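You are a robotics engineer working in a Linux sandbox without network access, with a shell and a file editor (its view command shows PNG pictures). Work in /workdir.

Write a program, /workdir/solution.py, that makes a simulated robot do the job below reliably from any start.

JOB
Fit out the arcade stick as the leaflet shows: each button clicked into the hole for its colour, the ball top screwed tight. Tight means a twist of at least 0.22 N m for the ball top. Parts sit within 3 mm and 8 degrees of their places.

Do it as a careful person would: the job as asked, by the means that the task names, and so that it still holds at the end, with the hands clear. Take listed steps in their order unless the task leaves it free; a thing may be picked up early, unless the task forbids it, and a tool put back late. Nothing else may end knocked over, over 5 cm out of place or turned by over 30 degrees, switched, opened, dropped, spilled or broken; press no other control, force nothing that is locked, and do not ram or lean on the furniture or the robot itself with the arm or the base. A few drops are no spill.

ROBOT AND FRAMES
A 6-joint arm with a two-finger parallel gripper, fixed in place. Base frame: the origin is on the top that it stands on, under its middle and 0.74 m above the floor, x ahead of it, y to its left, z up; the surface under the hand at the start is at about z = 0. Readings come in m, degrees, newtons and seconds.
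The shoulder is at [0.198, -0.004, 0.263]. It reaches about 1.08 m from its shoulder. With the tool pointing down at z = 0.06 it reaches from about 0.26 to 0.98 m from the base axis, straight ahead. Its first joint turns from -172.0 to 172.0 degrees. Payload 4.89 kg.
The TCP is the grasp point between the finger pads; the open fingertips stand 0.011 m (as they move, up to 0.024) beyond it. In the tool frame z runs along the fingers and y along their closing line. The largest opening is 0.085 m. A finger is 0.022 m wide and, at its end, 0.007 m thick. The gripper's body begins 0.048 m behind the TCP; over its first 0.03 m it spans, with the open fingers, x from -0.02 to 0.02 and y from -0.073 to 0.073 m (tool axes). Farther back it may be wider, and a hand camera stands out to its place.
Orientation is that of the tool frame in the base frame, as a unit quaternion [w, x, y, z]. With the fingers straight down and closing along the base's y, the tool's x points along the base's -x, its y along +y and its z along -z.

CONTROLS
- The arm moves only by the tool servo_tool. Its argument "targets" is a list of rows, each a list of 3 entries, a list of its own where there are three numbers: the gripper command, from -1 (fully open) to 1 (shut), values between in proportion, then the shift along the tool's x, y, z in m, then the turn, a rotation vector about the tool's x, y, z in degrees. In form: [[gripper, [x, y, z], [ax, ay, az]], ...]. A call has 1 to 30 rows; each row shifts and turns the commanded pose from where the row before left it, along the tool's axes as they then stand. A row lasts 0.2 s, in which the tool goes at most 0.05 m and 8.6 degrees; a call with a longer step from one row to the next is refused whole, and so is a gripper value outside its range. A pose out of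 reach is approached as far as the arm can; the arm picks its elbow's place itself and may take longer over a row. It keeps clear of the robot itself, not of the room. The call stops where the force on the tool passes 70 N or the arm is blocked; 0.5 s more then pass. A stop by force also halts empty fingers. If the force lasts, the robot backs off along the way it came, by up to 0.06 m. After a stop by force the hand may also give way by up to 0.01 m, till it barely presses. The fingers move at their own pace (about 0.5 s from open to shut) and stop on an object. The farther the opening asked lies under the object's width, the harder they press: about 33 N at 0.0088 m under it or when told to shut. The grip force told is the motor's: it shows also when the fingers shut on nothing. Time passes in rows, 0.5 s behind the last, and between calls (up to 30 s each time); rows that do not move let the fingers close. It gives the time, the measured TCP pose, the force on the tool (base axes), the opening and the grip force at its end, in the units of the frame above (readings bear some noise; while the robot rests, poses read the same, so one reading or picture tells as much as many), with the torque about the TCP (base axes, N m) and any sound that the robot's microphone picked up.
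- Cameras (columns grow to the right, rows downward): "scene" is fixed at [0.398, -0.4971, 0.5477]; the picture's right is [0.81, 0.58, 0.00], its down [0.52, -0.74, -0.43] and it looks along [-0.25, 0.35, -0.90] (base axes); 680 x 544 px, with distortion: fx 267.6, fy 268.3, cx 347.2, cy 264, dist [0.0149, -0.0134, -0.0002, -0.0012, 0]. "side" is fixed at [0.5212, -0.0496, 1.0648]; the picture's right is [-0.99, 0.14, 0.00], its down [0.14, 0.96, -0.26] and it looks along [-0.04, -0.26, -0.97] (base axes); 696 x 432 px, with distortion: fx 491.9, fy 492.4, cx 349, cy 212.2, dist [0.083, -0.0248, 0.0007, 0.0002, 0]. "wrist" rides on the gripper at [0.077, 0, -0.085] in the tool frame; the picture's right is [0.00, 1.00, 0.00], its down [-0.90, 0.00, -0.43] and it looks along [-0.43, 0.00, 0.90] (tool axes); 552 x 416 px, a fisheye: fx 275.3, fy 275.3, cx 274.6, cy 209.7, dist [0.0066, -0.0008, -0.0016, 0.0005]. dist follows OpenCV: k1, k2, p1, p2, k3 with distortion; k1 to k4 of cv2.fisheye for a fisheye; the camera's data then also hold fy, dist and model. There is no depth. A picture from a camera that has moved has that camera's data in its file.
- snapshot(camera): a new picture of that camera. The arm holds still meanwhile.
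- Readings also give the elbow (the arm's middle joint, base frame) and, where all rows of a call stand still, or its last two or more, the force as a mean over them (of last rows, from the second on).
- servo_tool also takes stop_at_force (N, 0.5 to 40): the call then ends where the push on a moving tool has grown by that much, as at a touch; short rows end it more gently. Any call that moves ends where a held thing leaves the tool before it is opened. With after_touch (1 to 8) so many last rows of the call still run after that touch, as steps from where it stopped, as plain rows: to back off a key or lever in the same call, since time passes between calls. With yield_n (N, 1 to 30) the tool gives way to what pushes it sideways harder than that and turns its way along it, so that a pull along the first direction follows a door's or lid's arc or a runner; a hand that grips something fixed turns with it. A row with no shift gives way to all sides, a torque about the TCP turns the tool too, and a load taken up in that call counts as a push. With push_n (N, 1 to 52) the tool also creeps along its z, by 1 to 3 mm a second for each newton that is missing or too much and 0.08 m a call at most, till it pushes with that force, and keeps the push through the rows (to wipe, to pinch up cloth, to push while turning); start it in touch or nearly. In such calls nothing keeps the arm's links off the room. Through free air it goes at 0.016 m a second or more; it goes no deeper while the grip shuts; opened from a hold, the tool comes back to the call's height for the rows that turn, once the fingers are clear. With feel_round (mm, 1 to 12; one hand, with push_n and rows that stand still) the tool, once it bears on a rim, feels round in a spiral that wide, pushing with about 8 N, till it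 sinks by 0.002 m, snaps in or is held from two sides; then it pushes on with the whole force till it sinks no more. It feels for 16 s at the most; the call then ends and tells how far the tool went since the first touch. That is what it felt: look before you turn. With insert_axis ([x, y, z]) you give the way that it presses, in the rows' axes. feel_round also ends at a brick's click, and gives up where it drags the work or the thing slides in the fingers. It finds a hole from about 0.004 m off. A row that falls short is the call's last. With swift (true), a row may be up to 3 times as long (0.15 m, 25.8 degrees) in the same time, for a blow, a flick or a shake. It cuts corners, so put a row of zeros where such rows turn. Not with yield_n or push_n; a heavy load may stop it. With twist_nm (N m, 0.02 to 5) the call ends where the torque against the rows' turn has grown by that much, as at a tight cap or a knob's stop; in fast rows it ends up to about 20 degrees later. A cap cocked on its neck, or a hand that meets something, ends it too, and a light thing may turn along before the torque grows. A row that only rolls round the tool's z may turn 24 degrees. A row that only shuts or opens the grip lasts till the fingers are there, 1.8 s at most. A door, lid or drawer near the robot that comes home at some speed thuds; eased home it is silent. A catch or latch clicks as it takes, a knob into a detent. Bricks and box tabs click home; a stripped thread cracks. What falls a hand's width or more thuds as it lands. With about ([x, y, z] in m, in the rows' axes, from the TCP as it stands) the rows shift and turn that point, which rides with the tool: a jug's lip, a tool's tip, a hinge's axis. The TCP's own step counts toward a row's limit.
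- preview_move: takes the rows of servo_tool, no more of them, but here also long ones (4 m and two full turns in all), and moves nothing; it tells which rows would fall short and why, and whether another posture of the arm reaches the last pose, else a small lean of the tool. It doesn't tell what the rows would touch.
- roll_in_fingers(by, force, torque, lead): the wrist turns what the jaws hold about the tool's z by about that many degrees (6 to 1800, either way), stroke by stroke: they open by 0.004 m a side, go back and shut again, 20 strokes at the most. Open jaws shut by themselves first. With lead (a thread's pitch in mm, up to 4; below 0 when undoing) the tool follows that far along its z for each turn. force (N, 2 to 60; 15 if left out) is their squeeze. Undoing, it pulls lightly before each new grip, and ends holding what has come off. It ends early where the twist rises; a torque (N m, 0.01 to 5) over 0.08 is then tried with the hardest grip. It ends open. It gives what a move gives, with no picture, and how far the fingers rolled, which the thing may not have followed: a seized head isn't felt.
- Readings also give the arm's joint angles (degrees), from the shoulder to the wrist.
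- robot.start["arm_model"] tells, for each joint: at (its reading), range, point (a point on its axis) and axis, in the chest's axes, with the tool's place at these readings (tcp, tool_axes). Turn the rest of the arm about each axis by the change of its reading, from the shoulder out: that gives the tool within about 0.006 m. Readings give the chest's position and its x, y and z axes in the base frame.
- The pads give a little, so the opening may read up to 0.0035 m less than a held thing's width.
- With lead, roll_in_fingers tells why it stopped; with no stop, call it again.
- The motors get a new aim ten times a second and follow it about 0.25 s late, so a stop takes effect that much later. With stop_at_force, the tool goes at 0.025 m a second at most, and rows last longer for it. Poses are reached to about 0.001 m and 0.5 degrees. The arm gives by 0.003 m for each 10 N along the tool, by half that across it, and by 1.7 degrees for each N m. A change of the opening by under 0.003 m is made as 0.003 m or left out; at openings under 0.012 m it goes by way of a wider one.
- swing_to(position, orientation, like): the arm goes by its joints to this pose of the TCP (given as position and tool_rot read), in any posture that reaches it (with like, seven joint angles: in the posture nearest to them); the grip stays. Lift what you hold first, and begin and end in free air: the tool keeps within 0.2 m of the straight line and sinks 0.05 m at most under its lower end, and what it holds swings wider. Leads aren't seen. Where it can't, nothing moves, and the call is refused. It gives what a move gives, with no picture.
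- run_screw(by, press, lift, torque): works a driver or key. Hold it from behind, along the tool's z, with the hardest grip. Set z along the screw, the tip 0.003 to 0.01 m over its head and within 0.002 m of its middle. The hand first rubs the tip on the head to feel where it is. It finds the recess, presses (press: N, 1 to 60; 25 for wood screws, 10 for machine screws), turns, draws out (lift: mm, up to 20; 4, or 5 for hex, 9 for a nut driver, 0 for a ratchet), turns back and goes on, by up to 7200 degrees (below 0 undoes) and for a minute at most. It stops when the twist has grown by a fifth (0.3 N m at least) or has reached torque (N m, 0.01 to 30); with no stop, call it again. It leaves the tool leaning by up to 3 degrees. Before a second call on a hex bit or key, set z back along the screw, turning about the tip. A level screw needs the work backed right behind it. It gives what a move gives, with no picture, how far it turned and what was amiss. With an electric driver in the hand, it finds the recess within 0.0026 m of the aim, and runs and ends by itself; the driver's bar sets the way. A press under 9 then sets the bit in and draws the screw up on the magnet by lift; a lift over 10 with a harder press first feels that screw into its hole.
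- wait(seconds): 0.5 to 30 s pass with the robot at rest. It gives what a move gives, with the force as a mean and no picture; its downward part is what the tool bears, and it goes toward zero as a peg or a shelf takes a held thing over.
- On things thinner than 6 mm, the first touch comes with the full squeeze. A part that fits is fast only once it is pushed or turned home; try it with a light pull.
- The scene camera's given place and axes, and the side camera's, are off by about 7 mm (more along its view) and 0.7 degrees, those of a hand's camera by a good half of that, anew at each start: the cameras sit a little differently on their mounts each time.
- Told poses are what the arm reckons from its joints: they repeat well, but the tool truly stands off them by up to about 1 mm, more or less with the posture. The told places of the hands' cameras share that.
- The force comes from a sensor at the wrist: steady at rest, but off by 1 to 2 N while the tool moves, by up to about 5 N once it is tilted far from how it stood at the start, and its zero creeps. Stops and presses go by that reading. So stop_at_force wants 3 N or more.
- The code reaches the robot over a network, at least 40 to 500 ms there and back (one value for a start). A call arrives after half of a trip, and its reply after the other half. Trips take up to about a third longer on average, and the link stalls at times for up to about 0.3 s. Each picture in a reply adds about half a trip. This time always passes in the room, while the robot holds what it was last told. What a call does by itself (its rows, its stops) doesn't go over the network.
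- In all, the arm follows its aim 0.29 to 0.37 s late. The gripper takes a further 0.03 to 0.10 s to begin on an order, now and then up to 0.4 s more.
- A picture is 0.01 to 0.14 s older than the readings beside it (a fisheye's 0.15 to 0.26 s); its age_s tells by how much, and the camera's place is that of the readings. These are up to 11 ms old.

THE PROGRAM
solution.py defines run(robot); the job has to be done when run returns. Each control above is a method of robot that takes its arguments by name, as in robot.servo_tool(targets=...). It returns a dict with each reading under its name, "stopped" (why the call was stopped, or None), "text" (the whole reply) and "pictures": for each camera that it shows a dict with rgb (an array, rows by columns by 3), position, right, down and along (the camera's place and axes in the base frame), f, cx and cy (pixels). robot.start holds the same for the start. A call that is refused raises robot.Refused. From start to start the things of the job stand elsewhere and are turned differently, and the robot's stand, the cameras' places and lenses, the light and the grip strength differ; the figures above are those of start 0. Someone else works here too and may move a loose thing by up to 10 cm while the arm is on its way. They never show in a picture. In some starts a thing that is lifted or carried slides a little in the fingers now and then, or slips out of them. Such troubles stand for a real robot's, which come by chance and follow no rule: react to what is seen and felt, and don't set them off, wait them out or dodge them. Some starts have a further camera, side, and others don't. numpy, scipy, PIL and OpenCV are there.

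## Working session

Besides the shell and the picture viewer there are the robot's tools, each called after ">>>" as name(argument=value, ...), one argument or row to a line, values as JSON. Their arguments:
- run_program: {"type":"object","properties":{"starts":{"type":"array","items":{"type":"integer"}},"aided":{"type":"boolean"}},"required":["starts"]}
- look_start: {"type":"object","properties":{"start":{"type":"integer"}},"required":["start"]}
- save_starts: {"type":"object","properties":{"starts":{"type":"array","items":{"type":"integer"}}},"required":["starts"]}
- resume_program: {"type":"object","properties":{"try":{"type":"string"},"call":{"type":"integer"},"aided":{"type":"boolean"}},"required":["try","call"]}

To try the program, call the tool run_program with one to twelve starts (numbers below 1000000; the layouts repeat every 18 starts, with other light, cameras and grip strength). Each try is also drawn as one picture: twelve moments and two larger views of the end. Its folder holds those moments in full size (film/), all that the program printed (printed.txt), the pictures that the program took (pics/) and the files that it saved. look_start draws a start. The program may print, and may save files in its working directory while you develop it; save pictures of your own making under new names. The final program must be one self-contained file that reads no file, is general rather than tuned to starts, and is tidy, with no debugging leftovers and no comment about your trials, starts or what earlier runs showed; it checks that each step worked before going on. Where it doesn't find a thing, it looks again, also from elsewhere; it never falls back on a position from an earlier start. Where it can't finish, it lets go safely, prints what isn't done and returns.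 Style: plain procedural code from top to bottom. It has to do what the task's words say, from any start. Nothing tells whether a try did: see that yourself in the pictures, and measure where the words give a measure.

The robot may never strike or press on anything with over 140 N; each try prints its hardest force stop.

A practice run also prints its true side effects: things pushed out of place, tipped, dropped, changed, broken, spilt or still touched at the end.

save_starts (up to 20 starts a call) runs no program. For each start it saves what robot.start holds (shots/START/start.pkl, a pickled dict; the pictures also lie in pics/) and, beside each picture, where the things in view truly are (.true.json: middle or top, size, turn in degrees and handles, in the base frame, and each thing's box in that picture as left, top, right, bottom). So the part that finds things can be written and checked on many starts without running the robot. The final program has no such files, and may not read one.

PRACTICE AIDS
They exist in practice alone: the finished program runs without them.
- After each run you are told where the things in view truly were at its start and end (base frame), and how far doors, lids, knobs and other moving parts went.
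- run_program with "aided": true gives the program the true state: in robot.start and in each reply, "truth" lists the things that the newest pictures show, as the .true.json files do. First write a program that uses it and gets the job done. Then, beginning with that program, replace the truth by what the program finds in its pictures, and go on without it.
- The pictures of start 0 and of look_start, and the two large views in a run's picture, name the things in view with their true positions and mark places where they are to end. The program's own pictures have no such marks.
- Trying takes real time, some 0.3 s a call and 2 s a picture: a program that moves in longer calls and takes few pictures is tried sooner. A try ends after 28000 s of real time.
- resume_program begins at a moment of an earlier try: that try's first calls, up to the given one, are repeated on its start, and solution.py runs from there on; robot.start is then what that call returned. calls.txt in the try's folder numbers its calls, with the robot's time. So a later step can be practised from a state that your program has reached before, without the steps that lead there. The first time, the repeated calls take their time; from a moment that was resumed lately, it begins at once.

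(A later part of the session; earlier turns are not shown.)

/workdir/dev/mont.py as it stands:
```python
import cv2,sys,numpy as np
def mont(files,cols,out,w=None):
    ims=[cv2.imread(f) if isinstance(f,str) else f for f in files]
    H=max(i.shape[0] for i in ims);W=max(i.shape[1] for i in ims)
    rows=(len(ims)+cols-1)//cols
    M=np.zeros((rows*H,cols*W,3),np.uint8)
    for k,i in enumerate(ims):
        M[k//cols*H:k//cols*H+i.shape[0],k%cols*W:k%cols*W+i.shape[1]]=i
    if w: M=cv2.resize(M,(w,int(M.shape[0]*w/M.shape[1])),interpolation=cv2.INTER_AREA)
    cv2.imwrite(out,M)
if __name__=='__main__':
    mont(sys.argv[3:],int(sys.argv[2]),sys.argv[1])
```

View /workdir/dev/a.png

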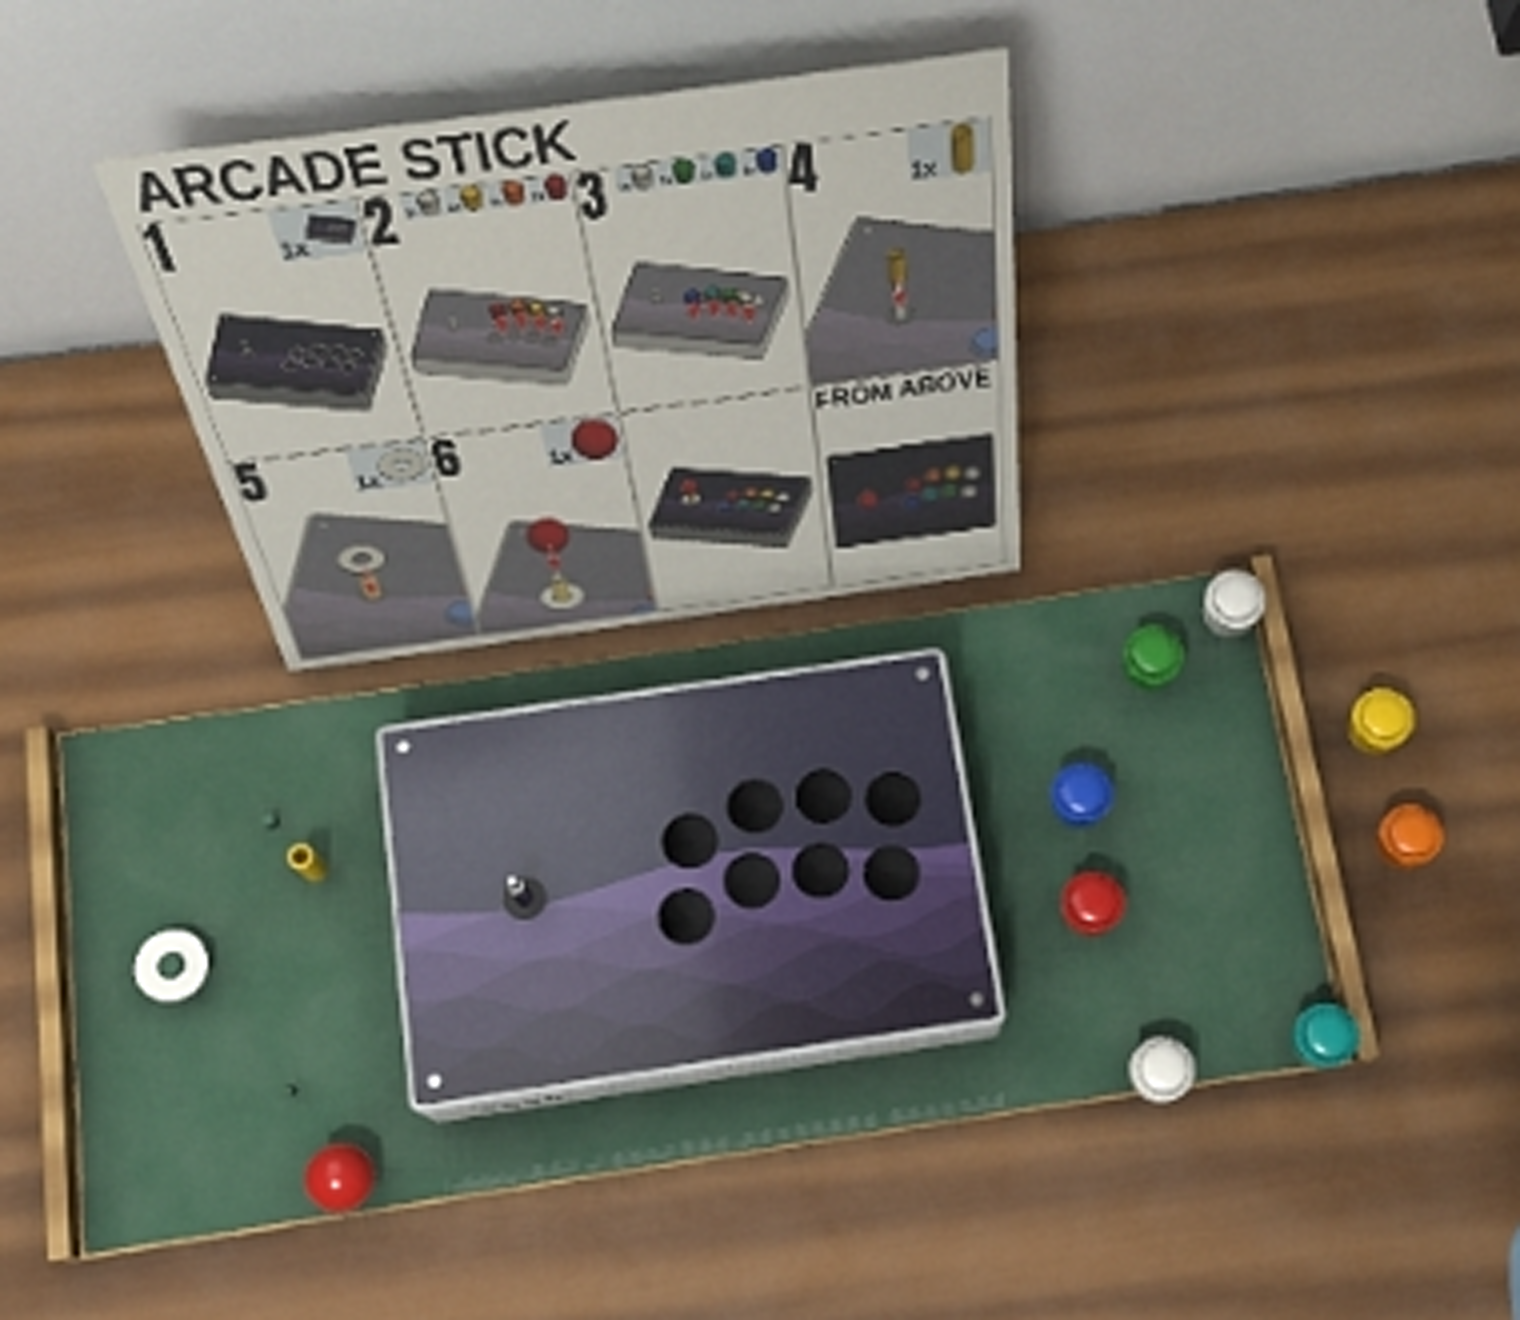

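View /workdir/dev/m1.png

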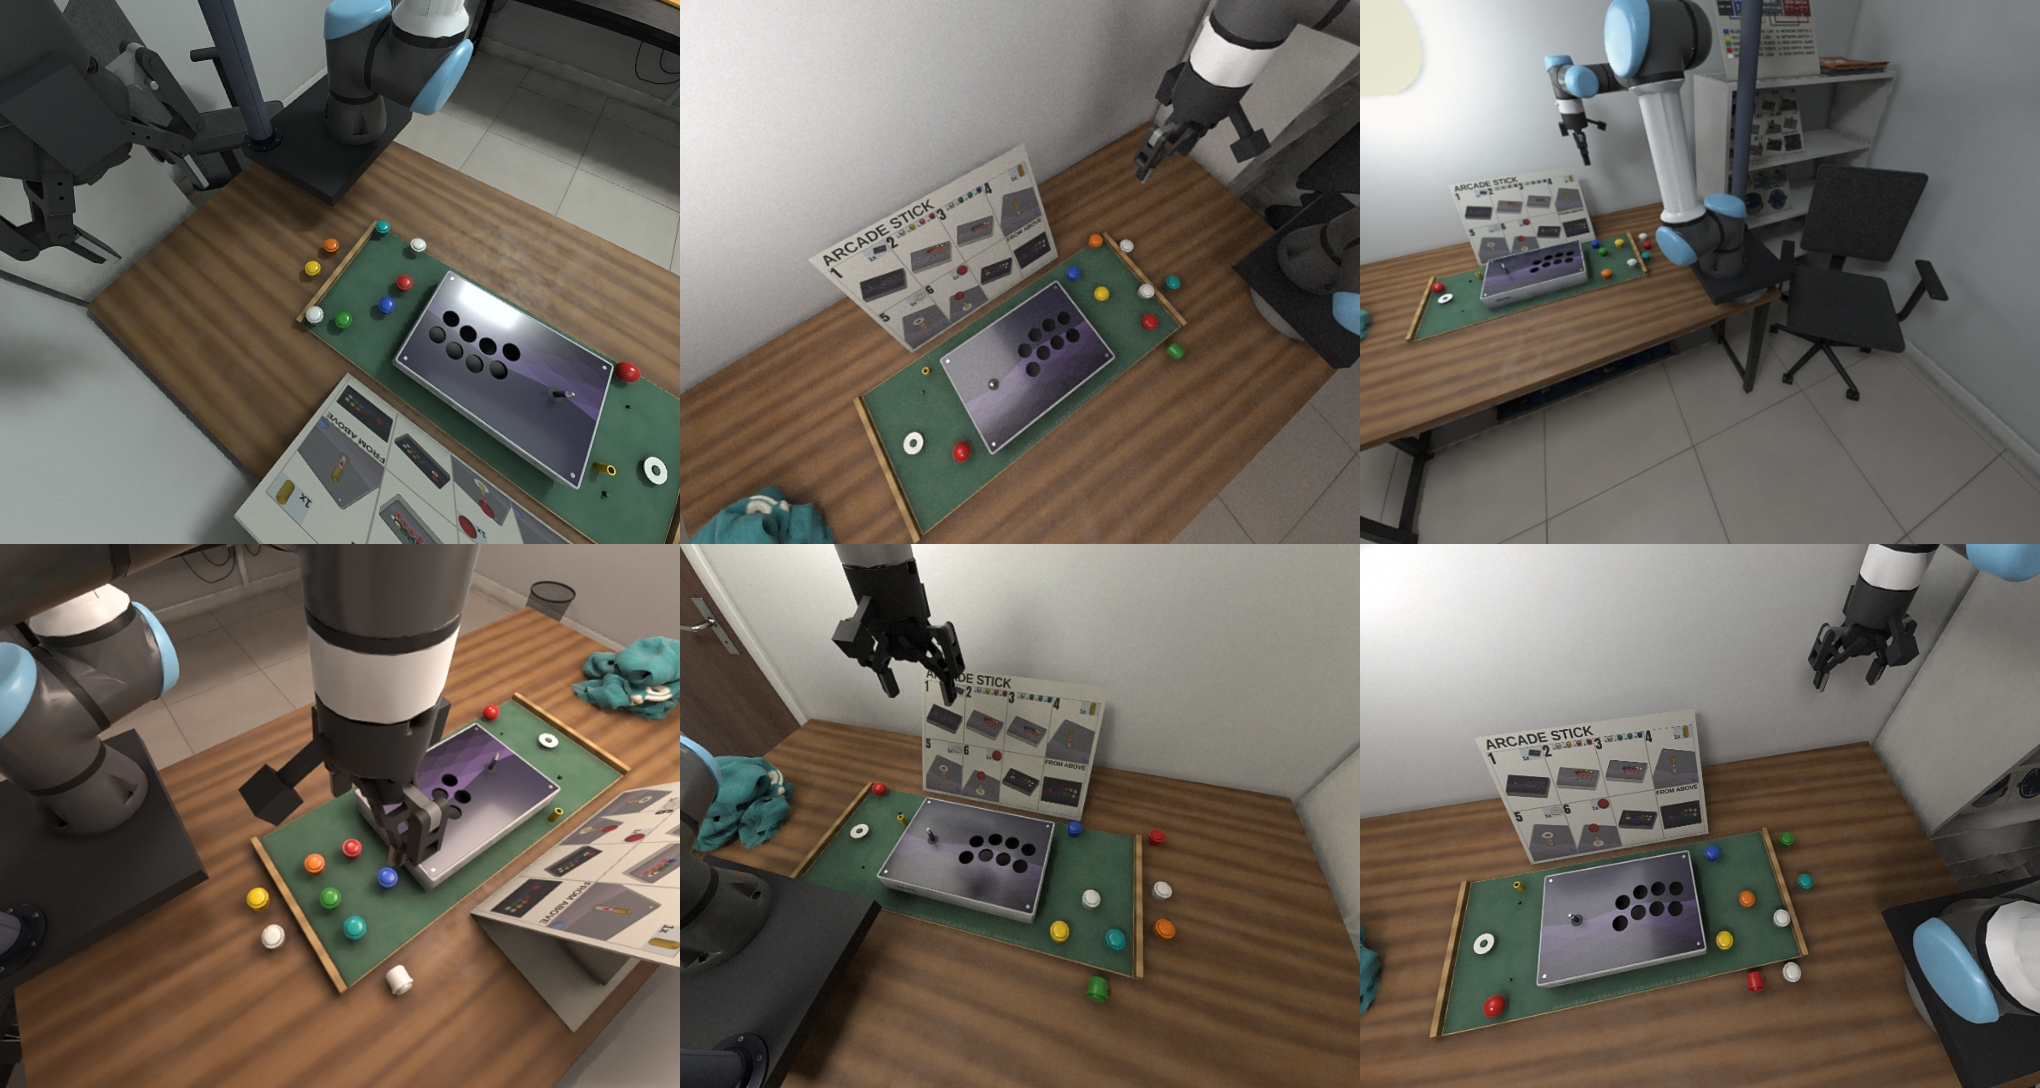

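View /workdir/dev/m2.png

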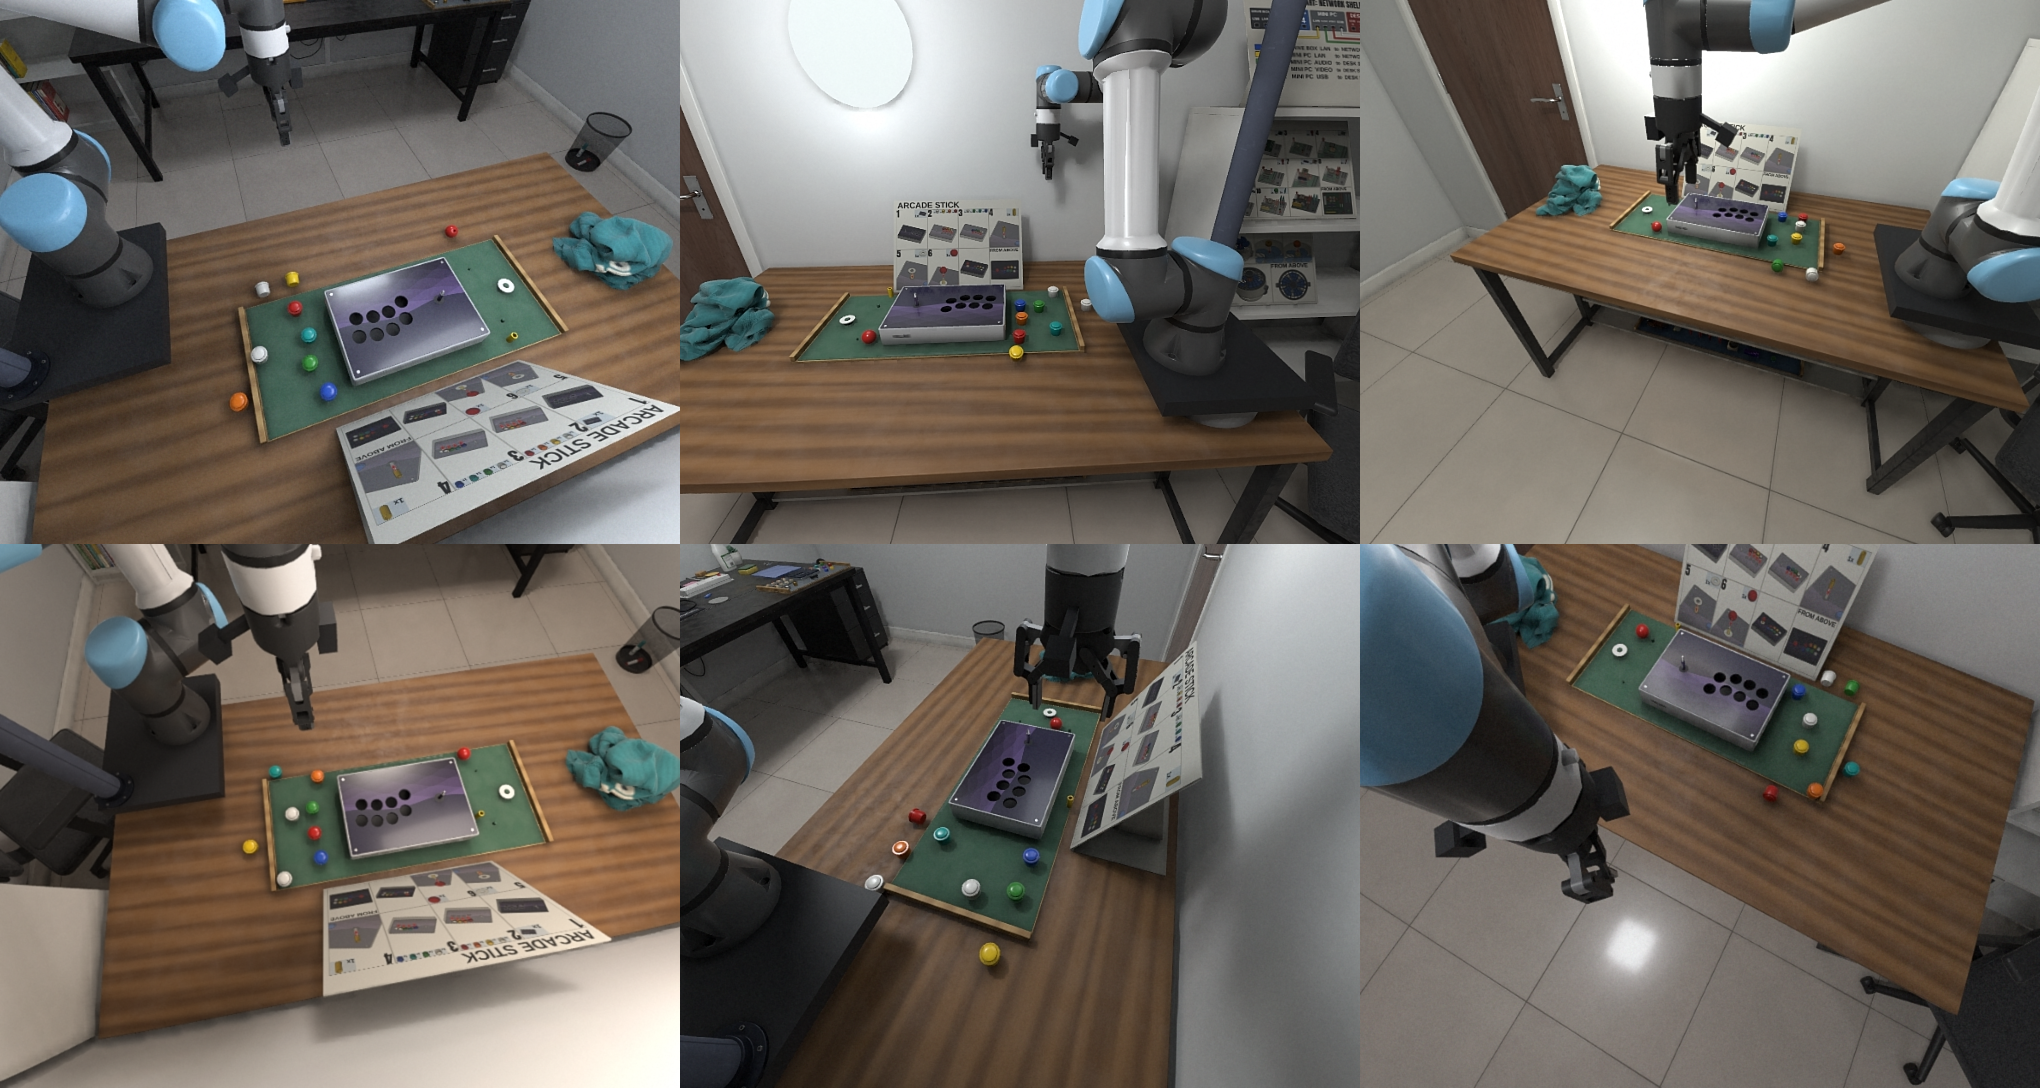

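View /workdir/dev/m3.png

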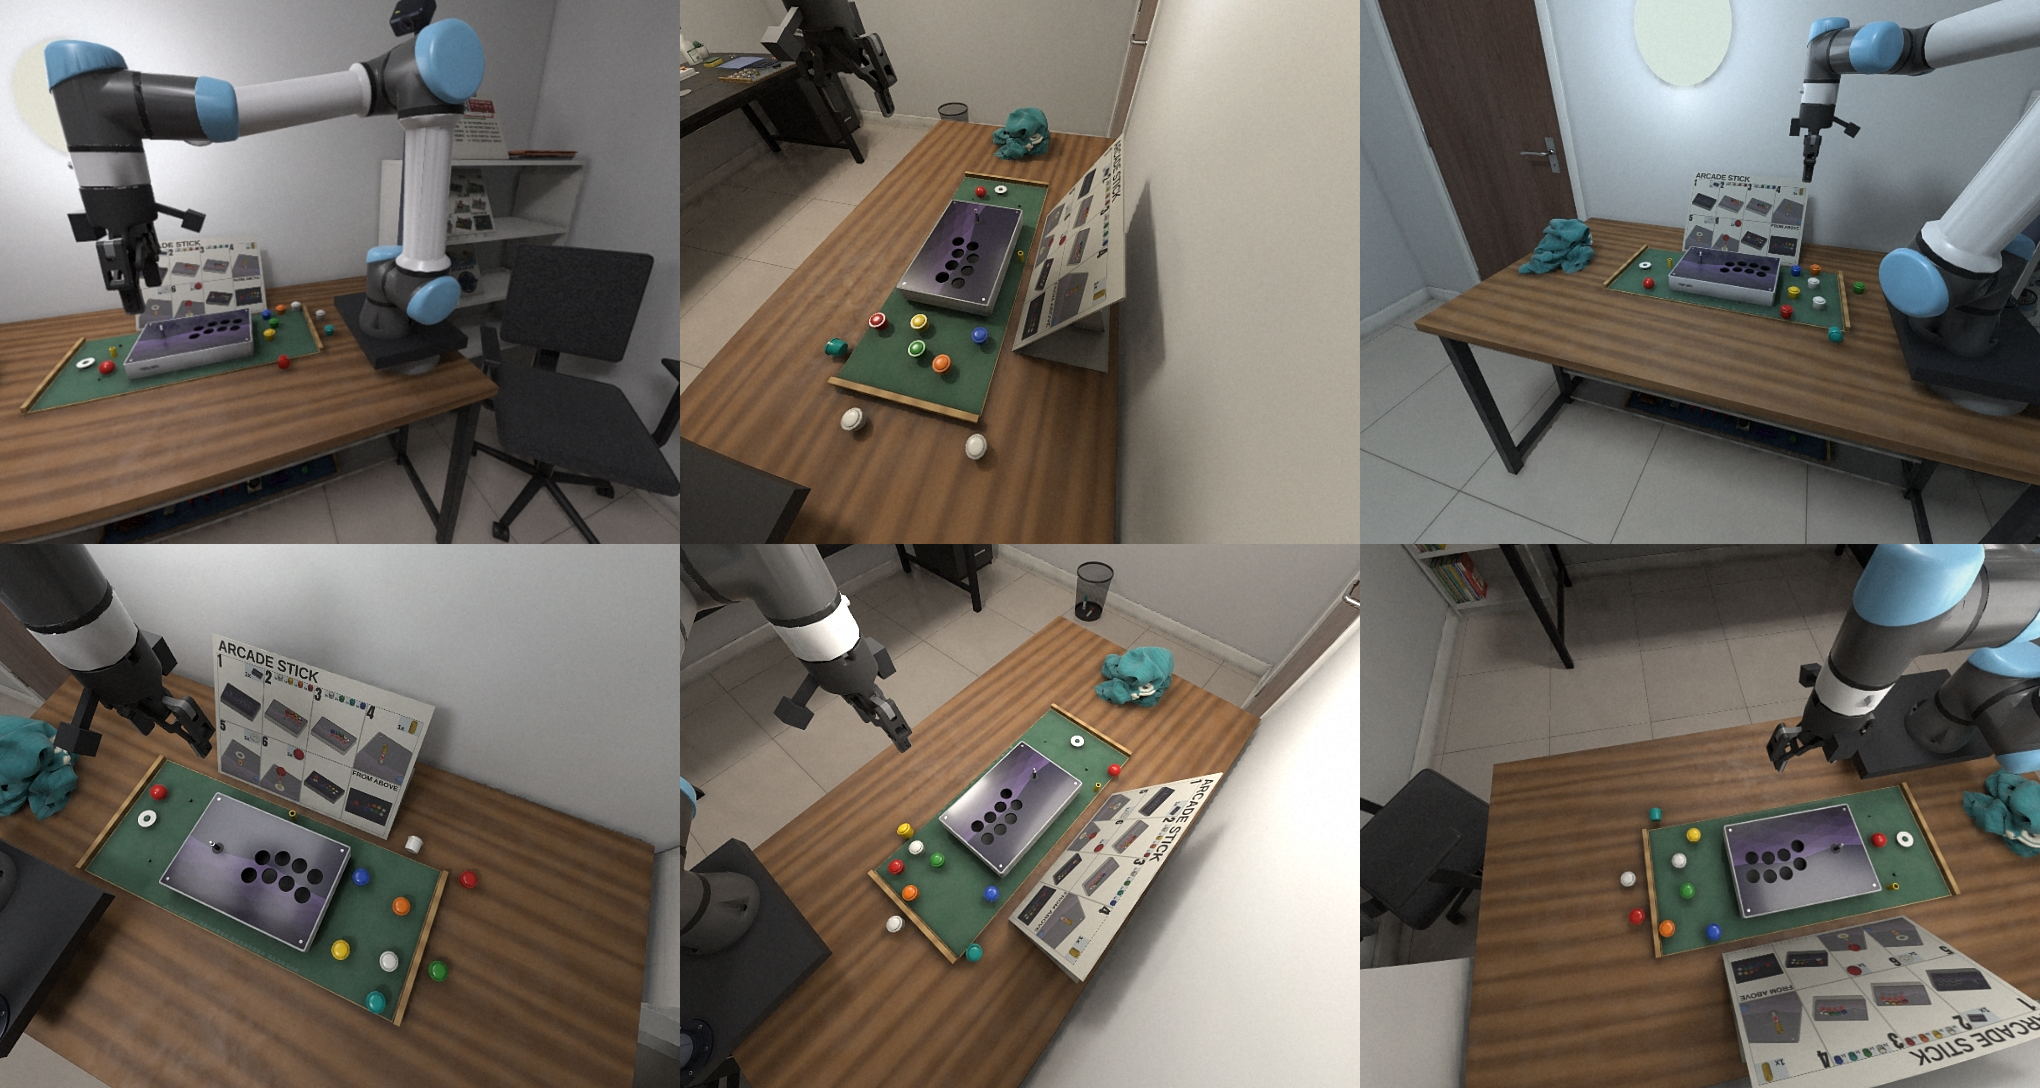

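```bash
cd /workdir; python3 -c "
import pickle,json,glob
for s in range(18):
    d=pickle.load(open(f'shots/{s}/start.pkl','rb'))
    print(s,d['position'],d['tool_rot'],d['joint angles'],'chest',d['chest position'], 'wf',d['pictures']['wrist']['f'],d['pictures']['wrist']['rgb'].shape,d['pictures']['wrist']['model'])
    T={}
    for f in glob.glob(f'shots/{s}/pics/*.true.json'):
        for t in json.load(open(f))['things']:
            T[(t['name'],tuple(t['centre']))]=t
    print('   ',' '.join(f\"{t['name'].split()[0]}({t['centre'][0]*1000:.0f},{t['centre'][1]*1000:.0f},{t['centre'][2]*1000:.0f}\"+(f\" TILT{t['tilt']} yaw{t['yaw']}\" if t['tilt'] else '')+')' for k,t in sorted(T.items())))
"
```

```text
0 [0.1799, -0.4771, 0.365] [0.0, 0.0, 1.0, -0.001] [-91.7, -1.4, 0.0, 103.3, 102.0, 90.0, -91.7] chest [0.0002, -0.0, 0.2631] wf 275.3 (416, 552, 3) fisheye
    ball(780,-179,24) blue(362,-324,23) dust(860,-305,20) green(309,-397,23) orange(188,-276,15) red(367,-263,23) shaft(784,-350,23) teal(258,-174,23) white(258,-422,23) white(347,-169,23) yellow(189,-344,15)
1 [0.3619, 0.2909, 0.3262] [0.0, -0.001, 1.0, 0.001] [25.2, -10.6, 0.0, 117.3, 106.6, 89.9, 25.1] chest [-0.0, 0.0001, 0.2629] wf 275.3 (416, 552, 3) fisheye
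    ball(187,836,24) blue(355,425,23) dust(255,910,20) green(80,347,16 TILT84 yaw-90.0) leaflet(514,630,133) orange(392,323,23) red(162,354,23) shaft(360,823,23) teal(199,238,15) white(220,309,23) white(337,265,15) yellow(276,401,23)
2 [0.3721, -0.4906, 0.3318] [0.0, 0.0, 1.0, 0.0] [-70.9, 11.9, 0.0, 93.5, 105.5, 90.0, -70.9] chest [-0.0002, 0.0, 0.2628] wf 275.3 (416, 552, 3) fisheye
    arcade(630,-305,54) ball(940,-368,24) blue(425,-405,23) dust(910,-305,20) green(405,-339,23) leaflet(630,-565,133) orange(415,-200,23) red(235,-320,15) shaft(822,-380,23) teal(260,-251,15) white(237,-382,15) white(319,-221,23) yellow(337,-368,23)
3 [0.3283, -0.3639, 0.2747] [0.0, 0.0, 1.0, 0.0] [-70.8, -2.9, 0.0, 118.7, 115.9, 90.0, -70.9] chest [-0.0, -0.0, 0.2631] wf 275.3 (416, 552, 3) fisheye
    arcade(580,-305,54) ball(821,-177,24) blue(383,-357,23) dust(860,-305,20) green(289,-333,23) green(580,-305,12) leaflet(673,-567,133) orange(299,-269,23) red(366,-281,23) shaft(711,-433,23) teal(295,-391,23) white(189,-331,15) white(308,-483,16 TILT84 yaw175.0) yellow(195,-265,15)
4 [0.3872, -0.252, 0.3405] [0.0, -0.001, 1.0, -0.001] [-56.5, -12.2, 0.0, 116.3, 104.2, 90.1, -56.6] chest [0.0, 0.0, 0.263] wf 275.3 (416, 552, 3) fisheye
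    arcade(305,-320,54) ball(431,-14,24) blue(426,-518,23) dust(305,-40,20) green(127,-599,16 TILT84 yaw-96.0) green(305,-320,12) leaflet(565,-320,133) orange(250,-708,15) red(455,-703,15) shaft(354,-122,23) teal(207,-620,23) white(270,-572,23) white(325,-708,15) yellow(197,-523,23)
5 [0.4674, 0.1769, 0.3696] [0.001, 0.0, 1.0, 0.0] [5.9, -8.4, 0.0, 109.0, 100.6, 90.0, 5.9] chest [-0.0003, 0.0001, 0.2628] wf 275.3 (416, 552, 3) fisheye
    ball(139,871,24) blue(355,425,23) dust(255,910,20) green(359,242,15) orange(237,373,23) red(85,395,16 TILT84 yaw87.0) shaft(361,851,23) teal(252,236,15) white(87,324,15) white(185,313,23) yellow(166,438,23)
6 [0.4748, 0.1292, 0.29] [-0.001, 0.0, 1.0, 0.0] [-0.6, -6.4, 0.0, 119.4, 113.0, 90.0, -0.6] chest [0.0001, 0.0001, 0.2631] wf 275.3 (416, 552, 3) fisheye
    ball(868,-59,17 TILT144 yaw-21.0) blue(425,-355,23) dust(910,-255,20) green(405,-289,23) orange(253,-315,15) red(405,-157,23) shaft(843,-374,23) teal(418,-230,23) white(309,-238,23) white(343,-77,16 TILT84 yaw11.0) yellow(417,-71,16 TILT84 yaw24.0)
7 [0.283, -0.5728, 0.3478] [0.0, 0.0, 1.0, 0.0] [-81.3, 15.9, 0.0, 86.2, 102.1, 90.0, -81.3] chest [0.0, 0.0, 0.2629] wf 275.3 (416, 552, 3) fisheye
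    ball(769,-171,24) blue(383,-292,23) dust(860,-255,20) green(329,-285,23) leaflet(580,-515,133) orange(381,-228,23) red(390,-152,23) shaft(787,-389,23) teal(293,-179,23) white(187,-296,15) white(278,-363,23) yellow(399,-94,19 TILT20 yaw172.0)
8 [0.6001, 0.1764, 0.319] [0.0, 0.0, 1.0, 0.0] [4.5, 10.7, 0.0, 97.1, 107.8, 90.0, 4.5] chest [-0.0001, -0.0001, 0.2631] wf 275.3 (416, 552, 3) fisheye
    ball(821,-102,24) blue(425,-305,23) dust(910,-205,20) green(405,-35,16 TILT84 yaw-14.0) orange(236,-177,15) red(355,-318,23) shaft(746,-332,23) teal(438,-145,23) white(309,-26,16 TILT84 yaw6.0) white(360,-261,23) yellow(366,-180,23)
9 [0.3839, -0.2144, 0.3718] [-0.001, 0.0, 1.0, 0.0] [-53.6, -16.8, 0.0, 115.1, 98.2, 90.1, -53.6] chest [-0.0, -0.0, 0.2632] wf 275.3 (416, 552, 3) fisheye
    arcade(580,-305,54) ball(780,-180,24) blue(356,-393,23) dust(860,-305,20) green(352,-265,23) green(580,-305,12) orange(377,-181,23) red(349,-331,23) shaft(767,-354,23) teal(268,-145,15) white(265,-428,23) white(300,-273,23) yellow(188,-336,15)
10 [0.402, -0.4362, 0.3227] [0.0, -0.001, 1.0, 0.0] [-65.9, 8.7, 0.0, 98.9, 107.6, 90.0, -66.0] chest [0.0, -0.0001, 0.263] wf 275.3 (416, 552, 3) fisheye
    arcade(530,-305,54) ball(757,-339,24) blue(325,-405,23) dust(810,-305,20) green(248,-401,23) green(530,-305,12) leaflet(590,-567,133) orange(264,-145,15) red(349,-129,16 TILT84 yaw148.0) shaft(489,-444,23) teal(316,-213,23) white(183,-141,15) white(228,-321,23) yellow(138,-395,15)
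11 [0.3127, -0.5317, 0.3512] [0.0, 0.0, 1.0, -0.001] [-77.7, 12.2, 0.0, 90.3, 102.7, 90.0, -77.7] chest [-0.0001, -0.0, 0.263] wf 275.3 (416, 552, 3) fisheye
    ball(457,85,24) blue(782,-216,23) dust(385,46,20) green(922,-240,16 TILT84 yaw-50.0) orange(717,-472,23) red(623,-447,16 TILT84 yaw-41.0) shaft(551,66,23) teal(822,-447,15) white(776,-301,23) white(876,-195,16 TILT84 yaw165.0) yellow(728,-362,23)
12 [0.5518, 0.1805, 0.361] [0.0, 0.0, 1.0, -0.001] [5.4, 3.2, 0.0, 99.2, 102.5, 90.1, 5.4] chest [-0.0001, 0.0001, 0.2631] wf 275.3 (416, 552, 3) fisheye
    ball(794,-158,24) blue(375,-305,23) dust(860,-205,20) green(355,-239,23) orange(322,-325,23) red(349,-38,16 TILT84 yaw176.0) shaft(803,-229,23) teal(187,-149,15) white(190,-255,15) white(266,-333,23) yellow(375,-173,23)
13 [0.6319, -0.1271, 0.3575] [0.0, 0.0, 1.0, 0.0] [-25.7, 11.7, 0.0, 90.0, 101.8, 90.0, -25.7] chest [-0.0, 0.0, 0.263] wf 275.3 (416, 552, 3) fisheye
    arcade(630,-255,54) ball(878,-200,24) blue(425,-355,23) dust(910,-255,20) green(372,-246,23) green(630,-255,12) orange(356,-304,23) red(409,-138,23) shaft(650,-384,23) teal(343,-80,16 TILT84 yaw-172.0) white(239,-193,15) white(249,-410,15) yellow(425,-223,23)
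14 [0.387, -0.1903, 0.3602] [-0.002, 0.001, 1.0, 0.0] [-50.8, -18.1, 0.0, 117.6, 99.4, 90.2, -50.8] chest [-0.0001, -0.0002, 0.2628] wf 275.3 (416, 552, 3) fisheye
    arcade(580,-205,54) ball(797,-99,24) blue(375,-305,23) dust(860,-205,20) green(188,-268,15) green(580,-205,12) leaflet(580,-465,133) orange(315,-328,23) red(389,-76,23) shaft(784,-237,23) teal(268,-28,16 TILT84 yaw-2.0) white(306,-141,23) white(321,-241,23) yellow(375,-173,23)
15 [0.3783, -0.3281, 0.3272] [0.0, 0.001, 1.0, 0.0] [-62.9, -5.0, 0.0, 112.3, 107.3, 90.0, -62.8] chest [-0.0002, -0.0001, 0.2631] wf 275.3 (416, 552, 3) fisheye
    arcade(305,-420,54) ball(366,-128,24) blue(368,-612,23) dust(305,-140,20) green(269,-804,15) green(305,-420,12) leaflet(565,-420,133) orange(347,-704,23) red(451,-810,15) shaft(434,-427,23) teal(179,-718,23) white(248,-716,23) white(479,-687,16 TILT84 yaw85.0) yellow(231,-629,23)
16 [0.4939, -0.1194, 0.3371] [0.0, 0.0, 1.0, 0.0] [-32.7, -6.5, 0.0, 112.2, 105.8, 90.0, -32.7] chest [-0.0001, -0.0001, 0.2629] wf 275.3 (416, 552, 3) fisheye
    arcade(630,-255,54) ball(893,-393,24) blue(434,-365,23) dust(910,-255,20) green(407,-215,23) green(630,-255,12) orange(317,-225,23) red(334,-154,23) shaft(818,-388,23) teal(325,-416,19 TILT20 yaw-4.0) white(252,-248,15) white(395,-154,23) yellow(406,-94,19 TILT20 yaw176.0)
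17 [0.1895, -0.4418, 0.293] [0.0, -0.001, 1.0, -0.001] [-90.6, -2.8, 0.0, 115.7, 113.0, 90.0, -90.6] chest [-0.0, 0.0001, 0.2629] wf 275.3 (416, 552, 3) fisheye
    arcade(305,-420,54) ball(296,-207,24) blue(422,-640,23) dust(305,-140,20) green(328,-682,23) green(305,-420,12) leaflet(565,-420,133) orange(397,-737,23) red(360,-801,15) shaft(406,-220,23) teal(126,-733,16 TILT84 yaw-91.0) white(257,-690,23) white(275,-813,15) yellow(202,-646,23)
```

```bash
cd /workdir; python3 -c "
import pickle,json,glob
seen=set()
for s in range(18):
    for f in glob.glob(f'shots/{s}/pics/*.true.json'):
        for t in json.load(open(f))['things']:
            if (s,t['name'],tuple(t['centre'])) in seen: continue
            seen.add((s,t['name'],tuple(t['centre'])))
            if t['name'].startswith('arcade') or 'leaflet' in t['name'] or ('button' not in t['name'] and t['name'].startswith('green') and s==3) or (t['tilt'] and s in(6,7,16)):
                t.pop('box');print(s,t)
"
python3 dev/mont.py dev/m1.png 4 shots/{0..11}/pics/000_wrist.png
```

```text
1 {'name': 'leaflet', 'centre': [0.514, 0.63, 0.133], 'size': [0.42, 0.193, 0.265], 'yaw': -90.0, 'tilt': 0, 'foot_top_z': [0.0, 0.265]}
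2 {'name': 'leaflet', 'centre': [0.63, -0.565, 0.133], 'size': [0.42, 0.193, 0.265], 'yaw': 180.0, 'tilt': 0, 'foot_top_z': [0.0, 0.265]}
2 {'name': 'arcade stick case', 'centre': [0.63, -0.305, 0.054], 'size': [0.308, 0.208, 0.091], 'yaw': 180.0, 'tilt': 0, 'foot_top_z': [0.008, 0.099]}
3 {'name': 'arcade stick case', 'centre': [0.58, -0.305, 0.054], 'size': [0.308, 0.208, 0.091], 'yaw': 180.0, 'tilt': 0, 'foot_top_z': [0.008, 0.099]}
3 {'name': 'green project board', 'centre': [0.58, -0.305, 0.012], 'size': [0.7, 0.29, 0.023], 'yaw': 180.0, 'tilt': 0, 'foot_top_z': [0.0, 0.023]}
3 {'name': 'leaflet', 'centre': [0.673, -0.567, 0.133], 'size': [0.42, 0.193, 0.265], 'yaw': 180.0, 'tilt': 0, 'foot_top_z': [0.0, 0.265]}
4 {'name': 'leaflet', 'centre': [0.565, -0.32, 0.133], 'size': [0.42, 0.193, 0.265], 'yaw': -90.0, 'tilt': 0, 'foot_top_z': [0.0, 0.265]}
4 {'name': 'arcade stick case', 'centre': [0.305, -0.32, 0.054], 'size': [0.308, 0.208, 0.091], 'yaw': -90.0, 'tilt': 0, 'foot_top_z': [0.008, 0.099]}
6 {'name': 'yellow arcade button', 'centre': [0.417, -0.071, 0.016], 'size': [0.033, 0.033, 0.031], 'yaw': 24.0, 'tilt': 84, 'foot_top_z': [-0.005, 0.037]}
6 {'name': 'white arcade button', 'centre': [0.343, -0.077, 0.016], 'size': [0.033, 0.033, 0.031], 'yaw': 11.0, 'tilt': 84, 'foot_top_z': [-0.009, 0.04]}
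6 {'name': 'ball top', 'centre': [0.868, -0.059, 0.017], 'size': [0.035, 0.035, 0.032], 'yaw': -21.0, 'tilt': 144, 'foot_top_z': [-0.011, 0.044]}
7 {'name': 'yellow arcade button', 'centre': [0.399, -0.094, 0.019], 'size': [0.033, 0.033, 0.031], 'yaw': 172.0, 'tilt': 20, 'foot_top_z': [-0.003, 0.04]}
7 {'name': 'leaflet', 'centre': [0.58, -0.515, 0.133], 'size': [0.42, 0.193, 0.265], 'yaw': 180.0, 'tilt': 0, 'foot_top_z': [0.0, 0.265]}
9 {'name': 'arcade stick case', 'centre': [0.58, -0.305, 0.054], 'size': [0.308, 0.208, 0.091], 'yaw': 180.0, 'tilt': 0, 'foot_top_z': [0.008, 0.099]}
10 {'name': 'leaflet', 'centre': [0.59, -0.567, 0.133], 'size': [0.42, 0.193, 0.265], 'yaw': -180.0, 'tilt': 0, 'foot_top_z': [0.0, 0.265]}
10 {'name': 'arcade stick case', 'centre': [0.53, -0.305, 0.054], 'size': [0.308, 0.208, 0.091], 'yaw': -180.0, 'tilt': 0, 'foot_top_z': [0.008, 0.099]}
13 {'name': 'arcade stick case', 'centre': [0.63, -0.255, 0.054], 'size': [0.308, 0.208, 0.091], 'yaw': 180.0, 'tilt': 0, 'foot_top_z': [0.008, 0.099]}
14 {'name': 'arcade stick case', 'centre': [0.58, -0.205, 0.054], 'size': [0.308, 0.208, 0.091], 'yaw': 180.0, 'tilt': 0, 'foot_top_z': [0.008, 0.099]}
14 {'name': 'leaflet', 'centre': [0.58, -0.465, 0.133], 'size': [0.42, 0.193, 0.265], 'yaw': 180.0, 'tilt': 0, 'foot_top_z': [0.0, 0.265]}
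15 {'name': 'leaflet', 'centre': [0.565, -0.42, 0.133], 'size': [0.42, 0.193, 0.265], 'yaw': -90.0, 'tilt': 0, 'foot_top_z': [0.0, 0.265]}
15 {'name': 'arcade stick case', 'centre': [0.305, -0.42, 0.054], 'size': [0.308, 0.208, 0.091], 'yaw': -90.0, 'tilt': 0, 'foot_top_z': [0.008, 0.099]}
16 {'name': 'yellow arcade button', 'centre': [0.406, -0.094, 0.019], 'size': [0.033, 0.033, 0.031], 'yaw': 176.0, 'tilt': 20, 'foot_top_z': [-0.002, 0.039]}
16 {'name': 'teal arcade button', 'centre': [0.325, -0.416, 0.019], 'size': [0.033, 0.033, 0.031], 'yaw': -4.0, 'tilt': 20, 'foot_top_z': [-0.002, 0.039]}
16 {'name': 'arcade stick case', 'centre': [0.63, -0.255, 0.054], 'size': [0.308, 0.208, 0.091], 'yaw': 180.0, 'tilt': 0, 'foot_top_z': [0.008, 0.099]}
17 {'name': 'arcade stick case', 'centre': [0.305, -0.42, 0.054], 'size': [0.308, 0.208, 0.091], 'yaw': -90.0, 'tilt': 0, 'foot_top_z': [0.008, 0.099]}
17 {'name': 'leaflet', 'centre': [0.565, -0.42, 0.133], 'size': [0.42, 0.193, 0.265], 'yaw': -90.0, 'tilt': 0, 'foot_top_z': [0.0, 0.265]}
```

>>> look_start(
  start=6,
)

```text
time_s: 0.0
position: [0.4748, 0.1292, 0.29]
tool_rot: [-0.001, 0.0, 1.0, 0.0]
force: [0.0, 0.0, 0.0]
torque: [0.0, 0.0, 0.0]
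opening: 0.0853
grip_force: 0.0
joint angles: [-0.6, -6.4, 0.0, 119.4, 113.0, 90.0, -0.6]
elbow: [0.0129, 0.0081, 0.6851]
chest position: [0.0001, 0.0001, 0.2631]
chest axes: [[1.0, 0.0, 0.0], [0.0, 1.0, 0.0], [0.0, 0.0, 1.0]]
pictures: runs/002_start6/pics/000_scene.png, runs/002_start6/pics/000_wrist.png, runs/002_start6/pics/000_side.png
```

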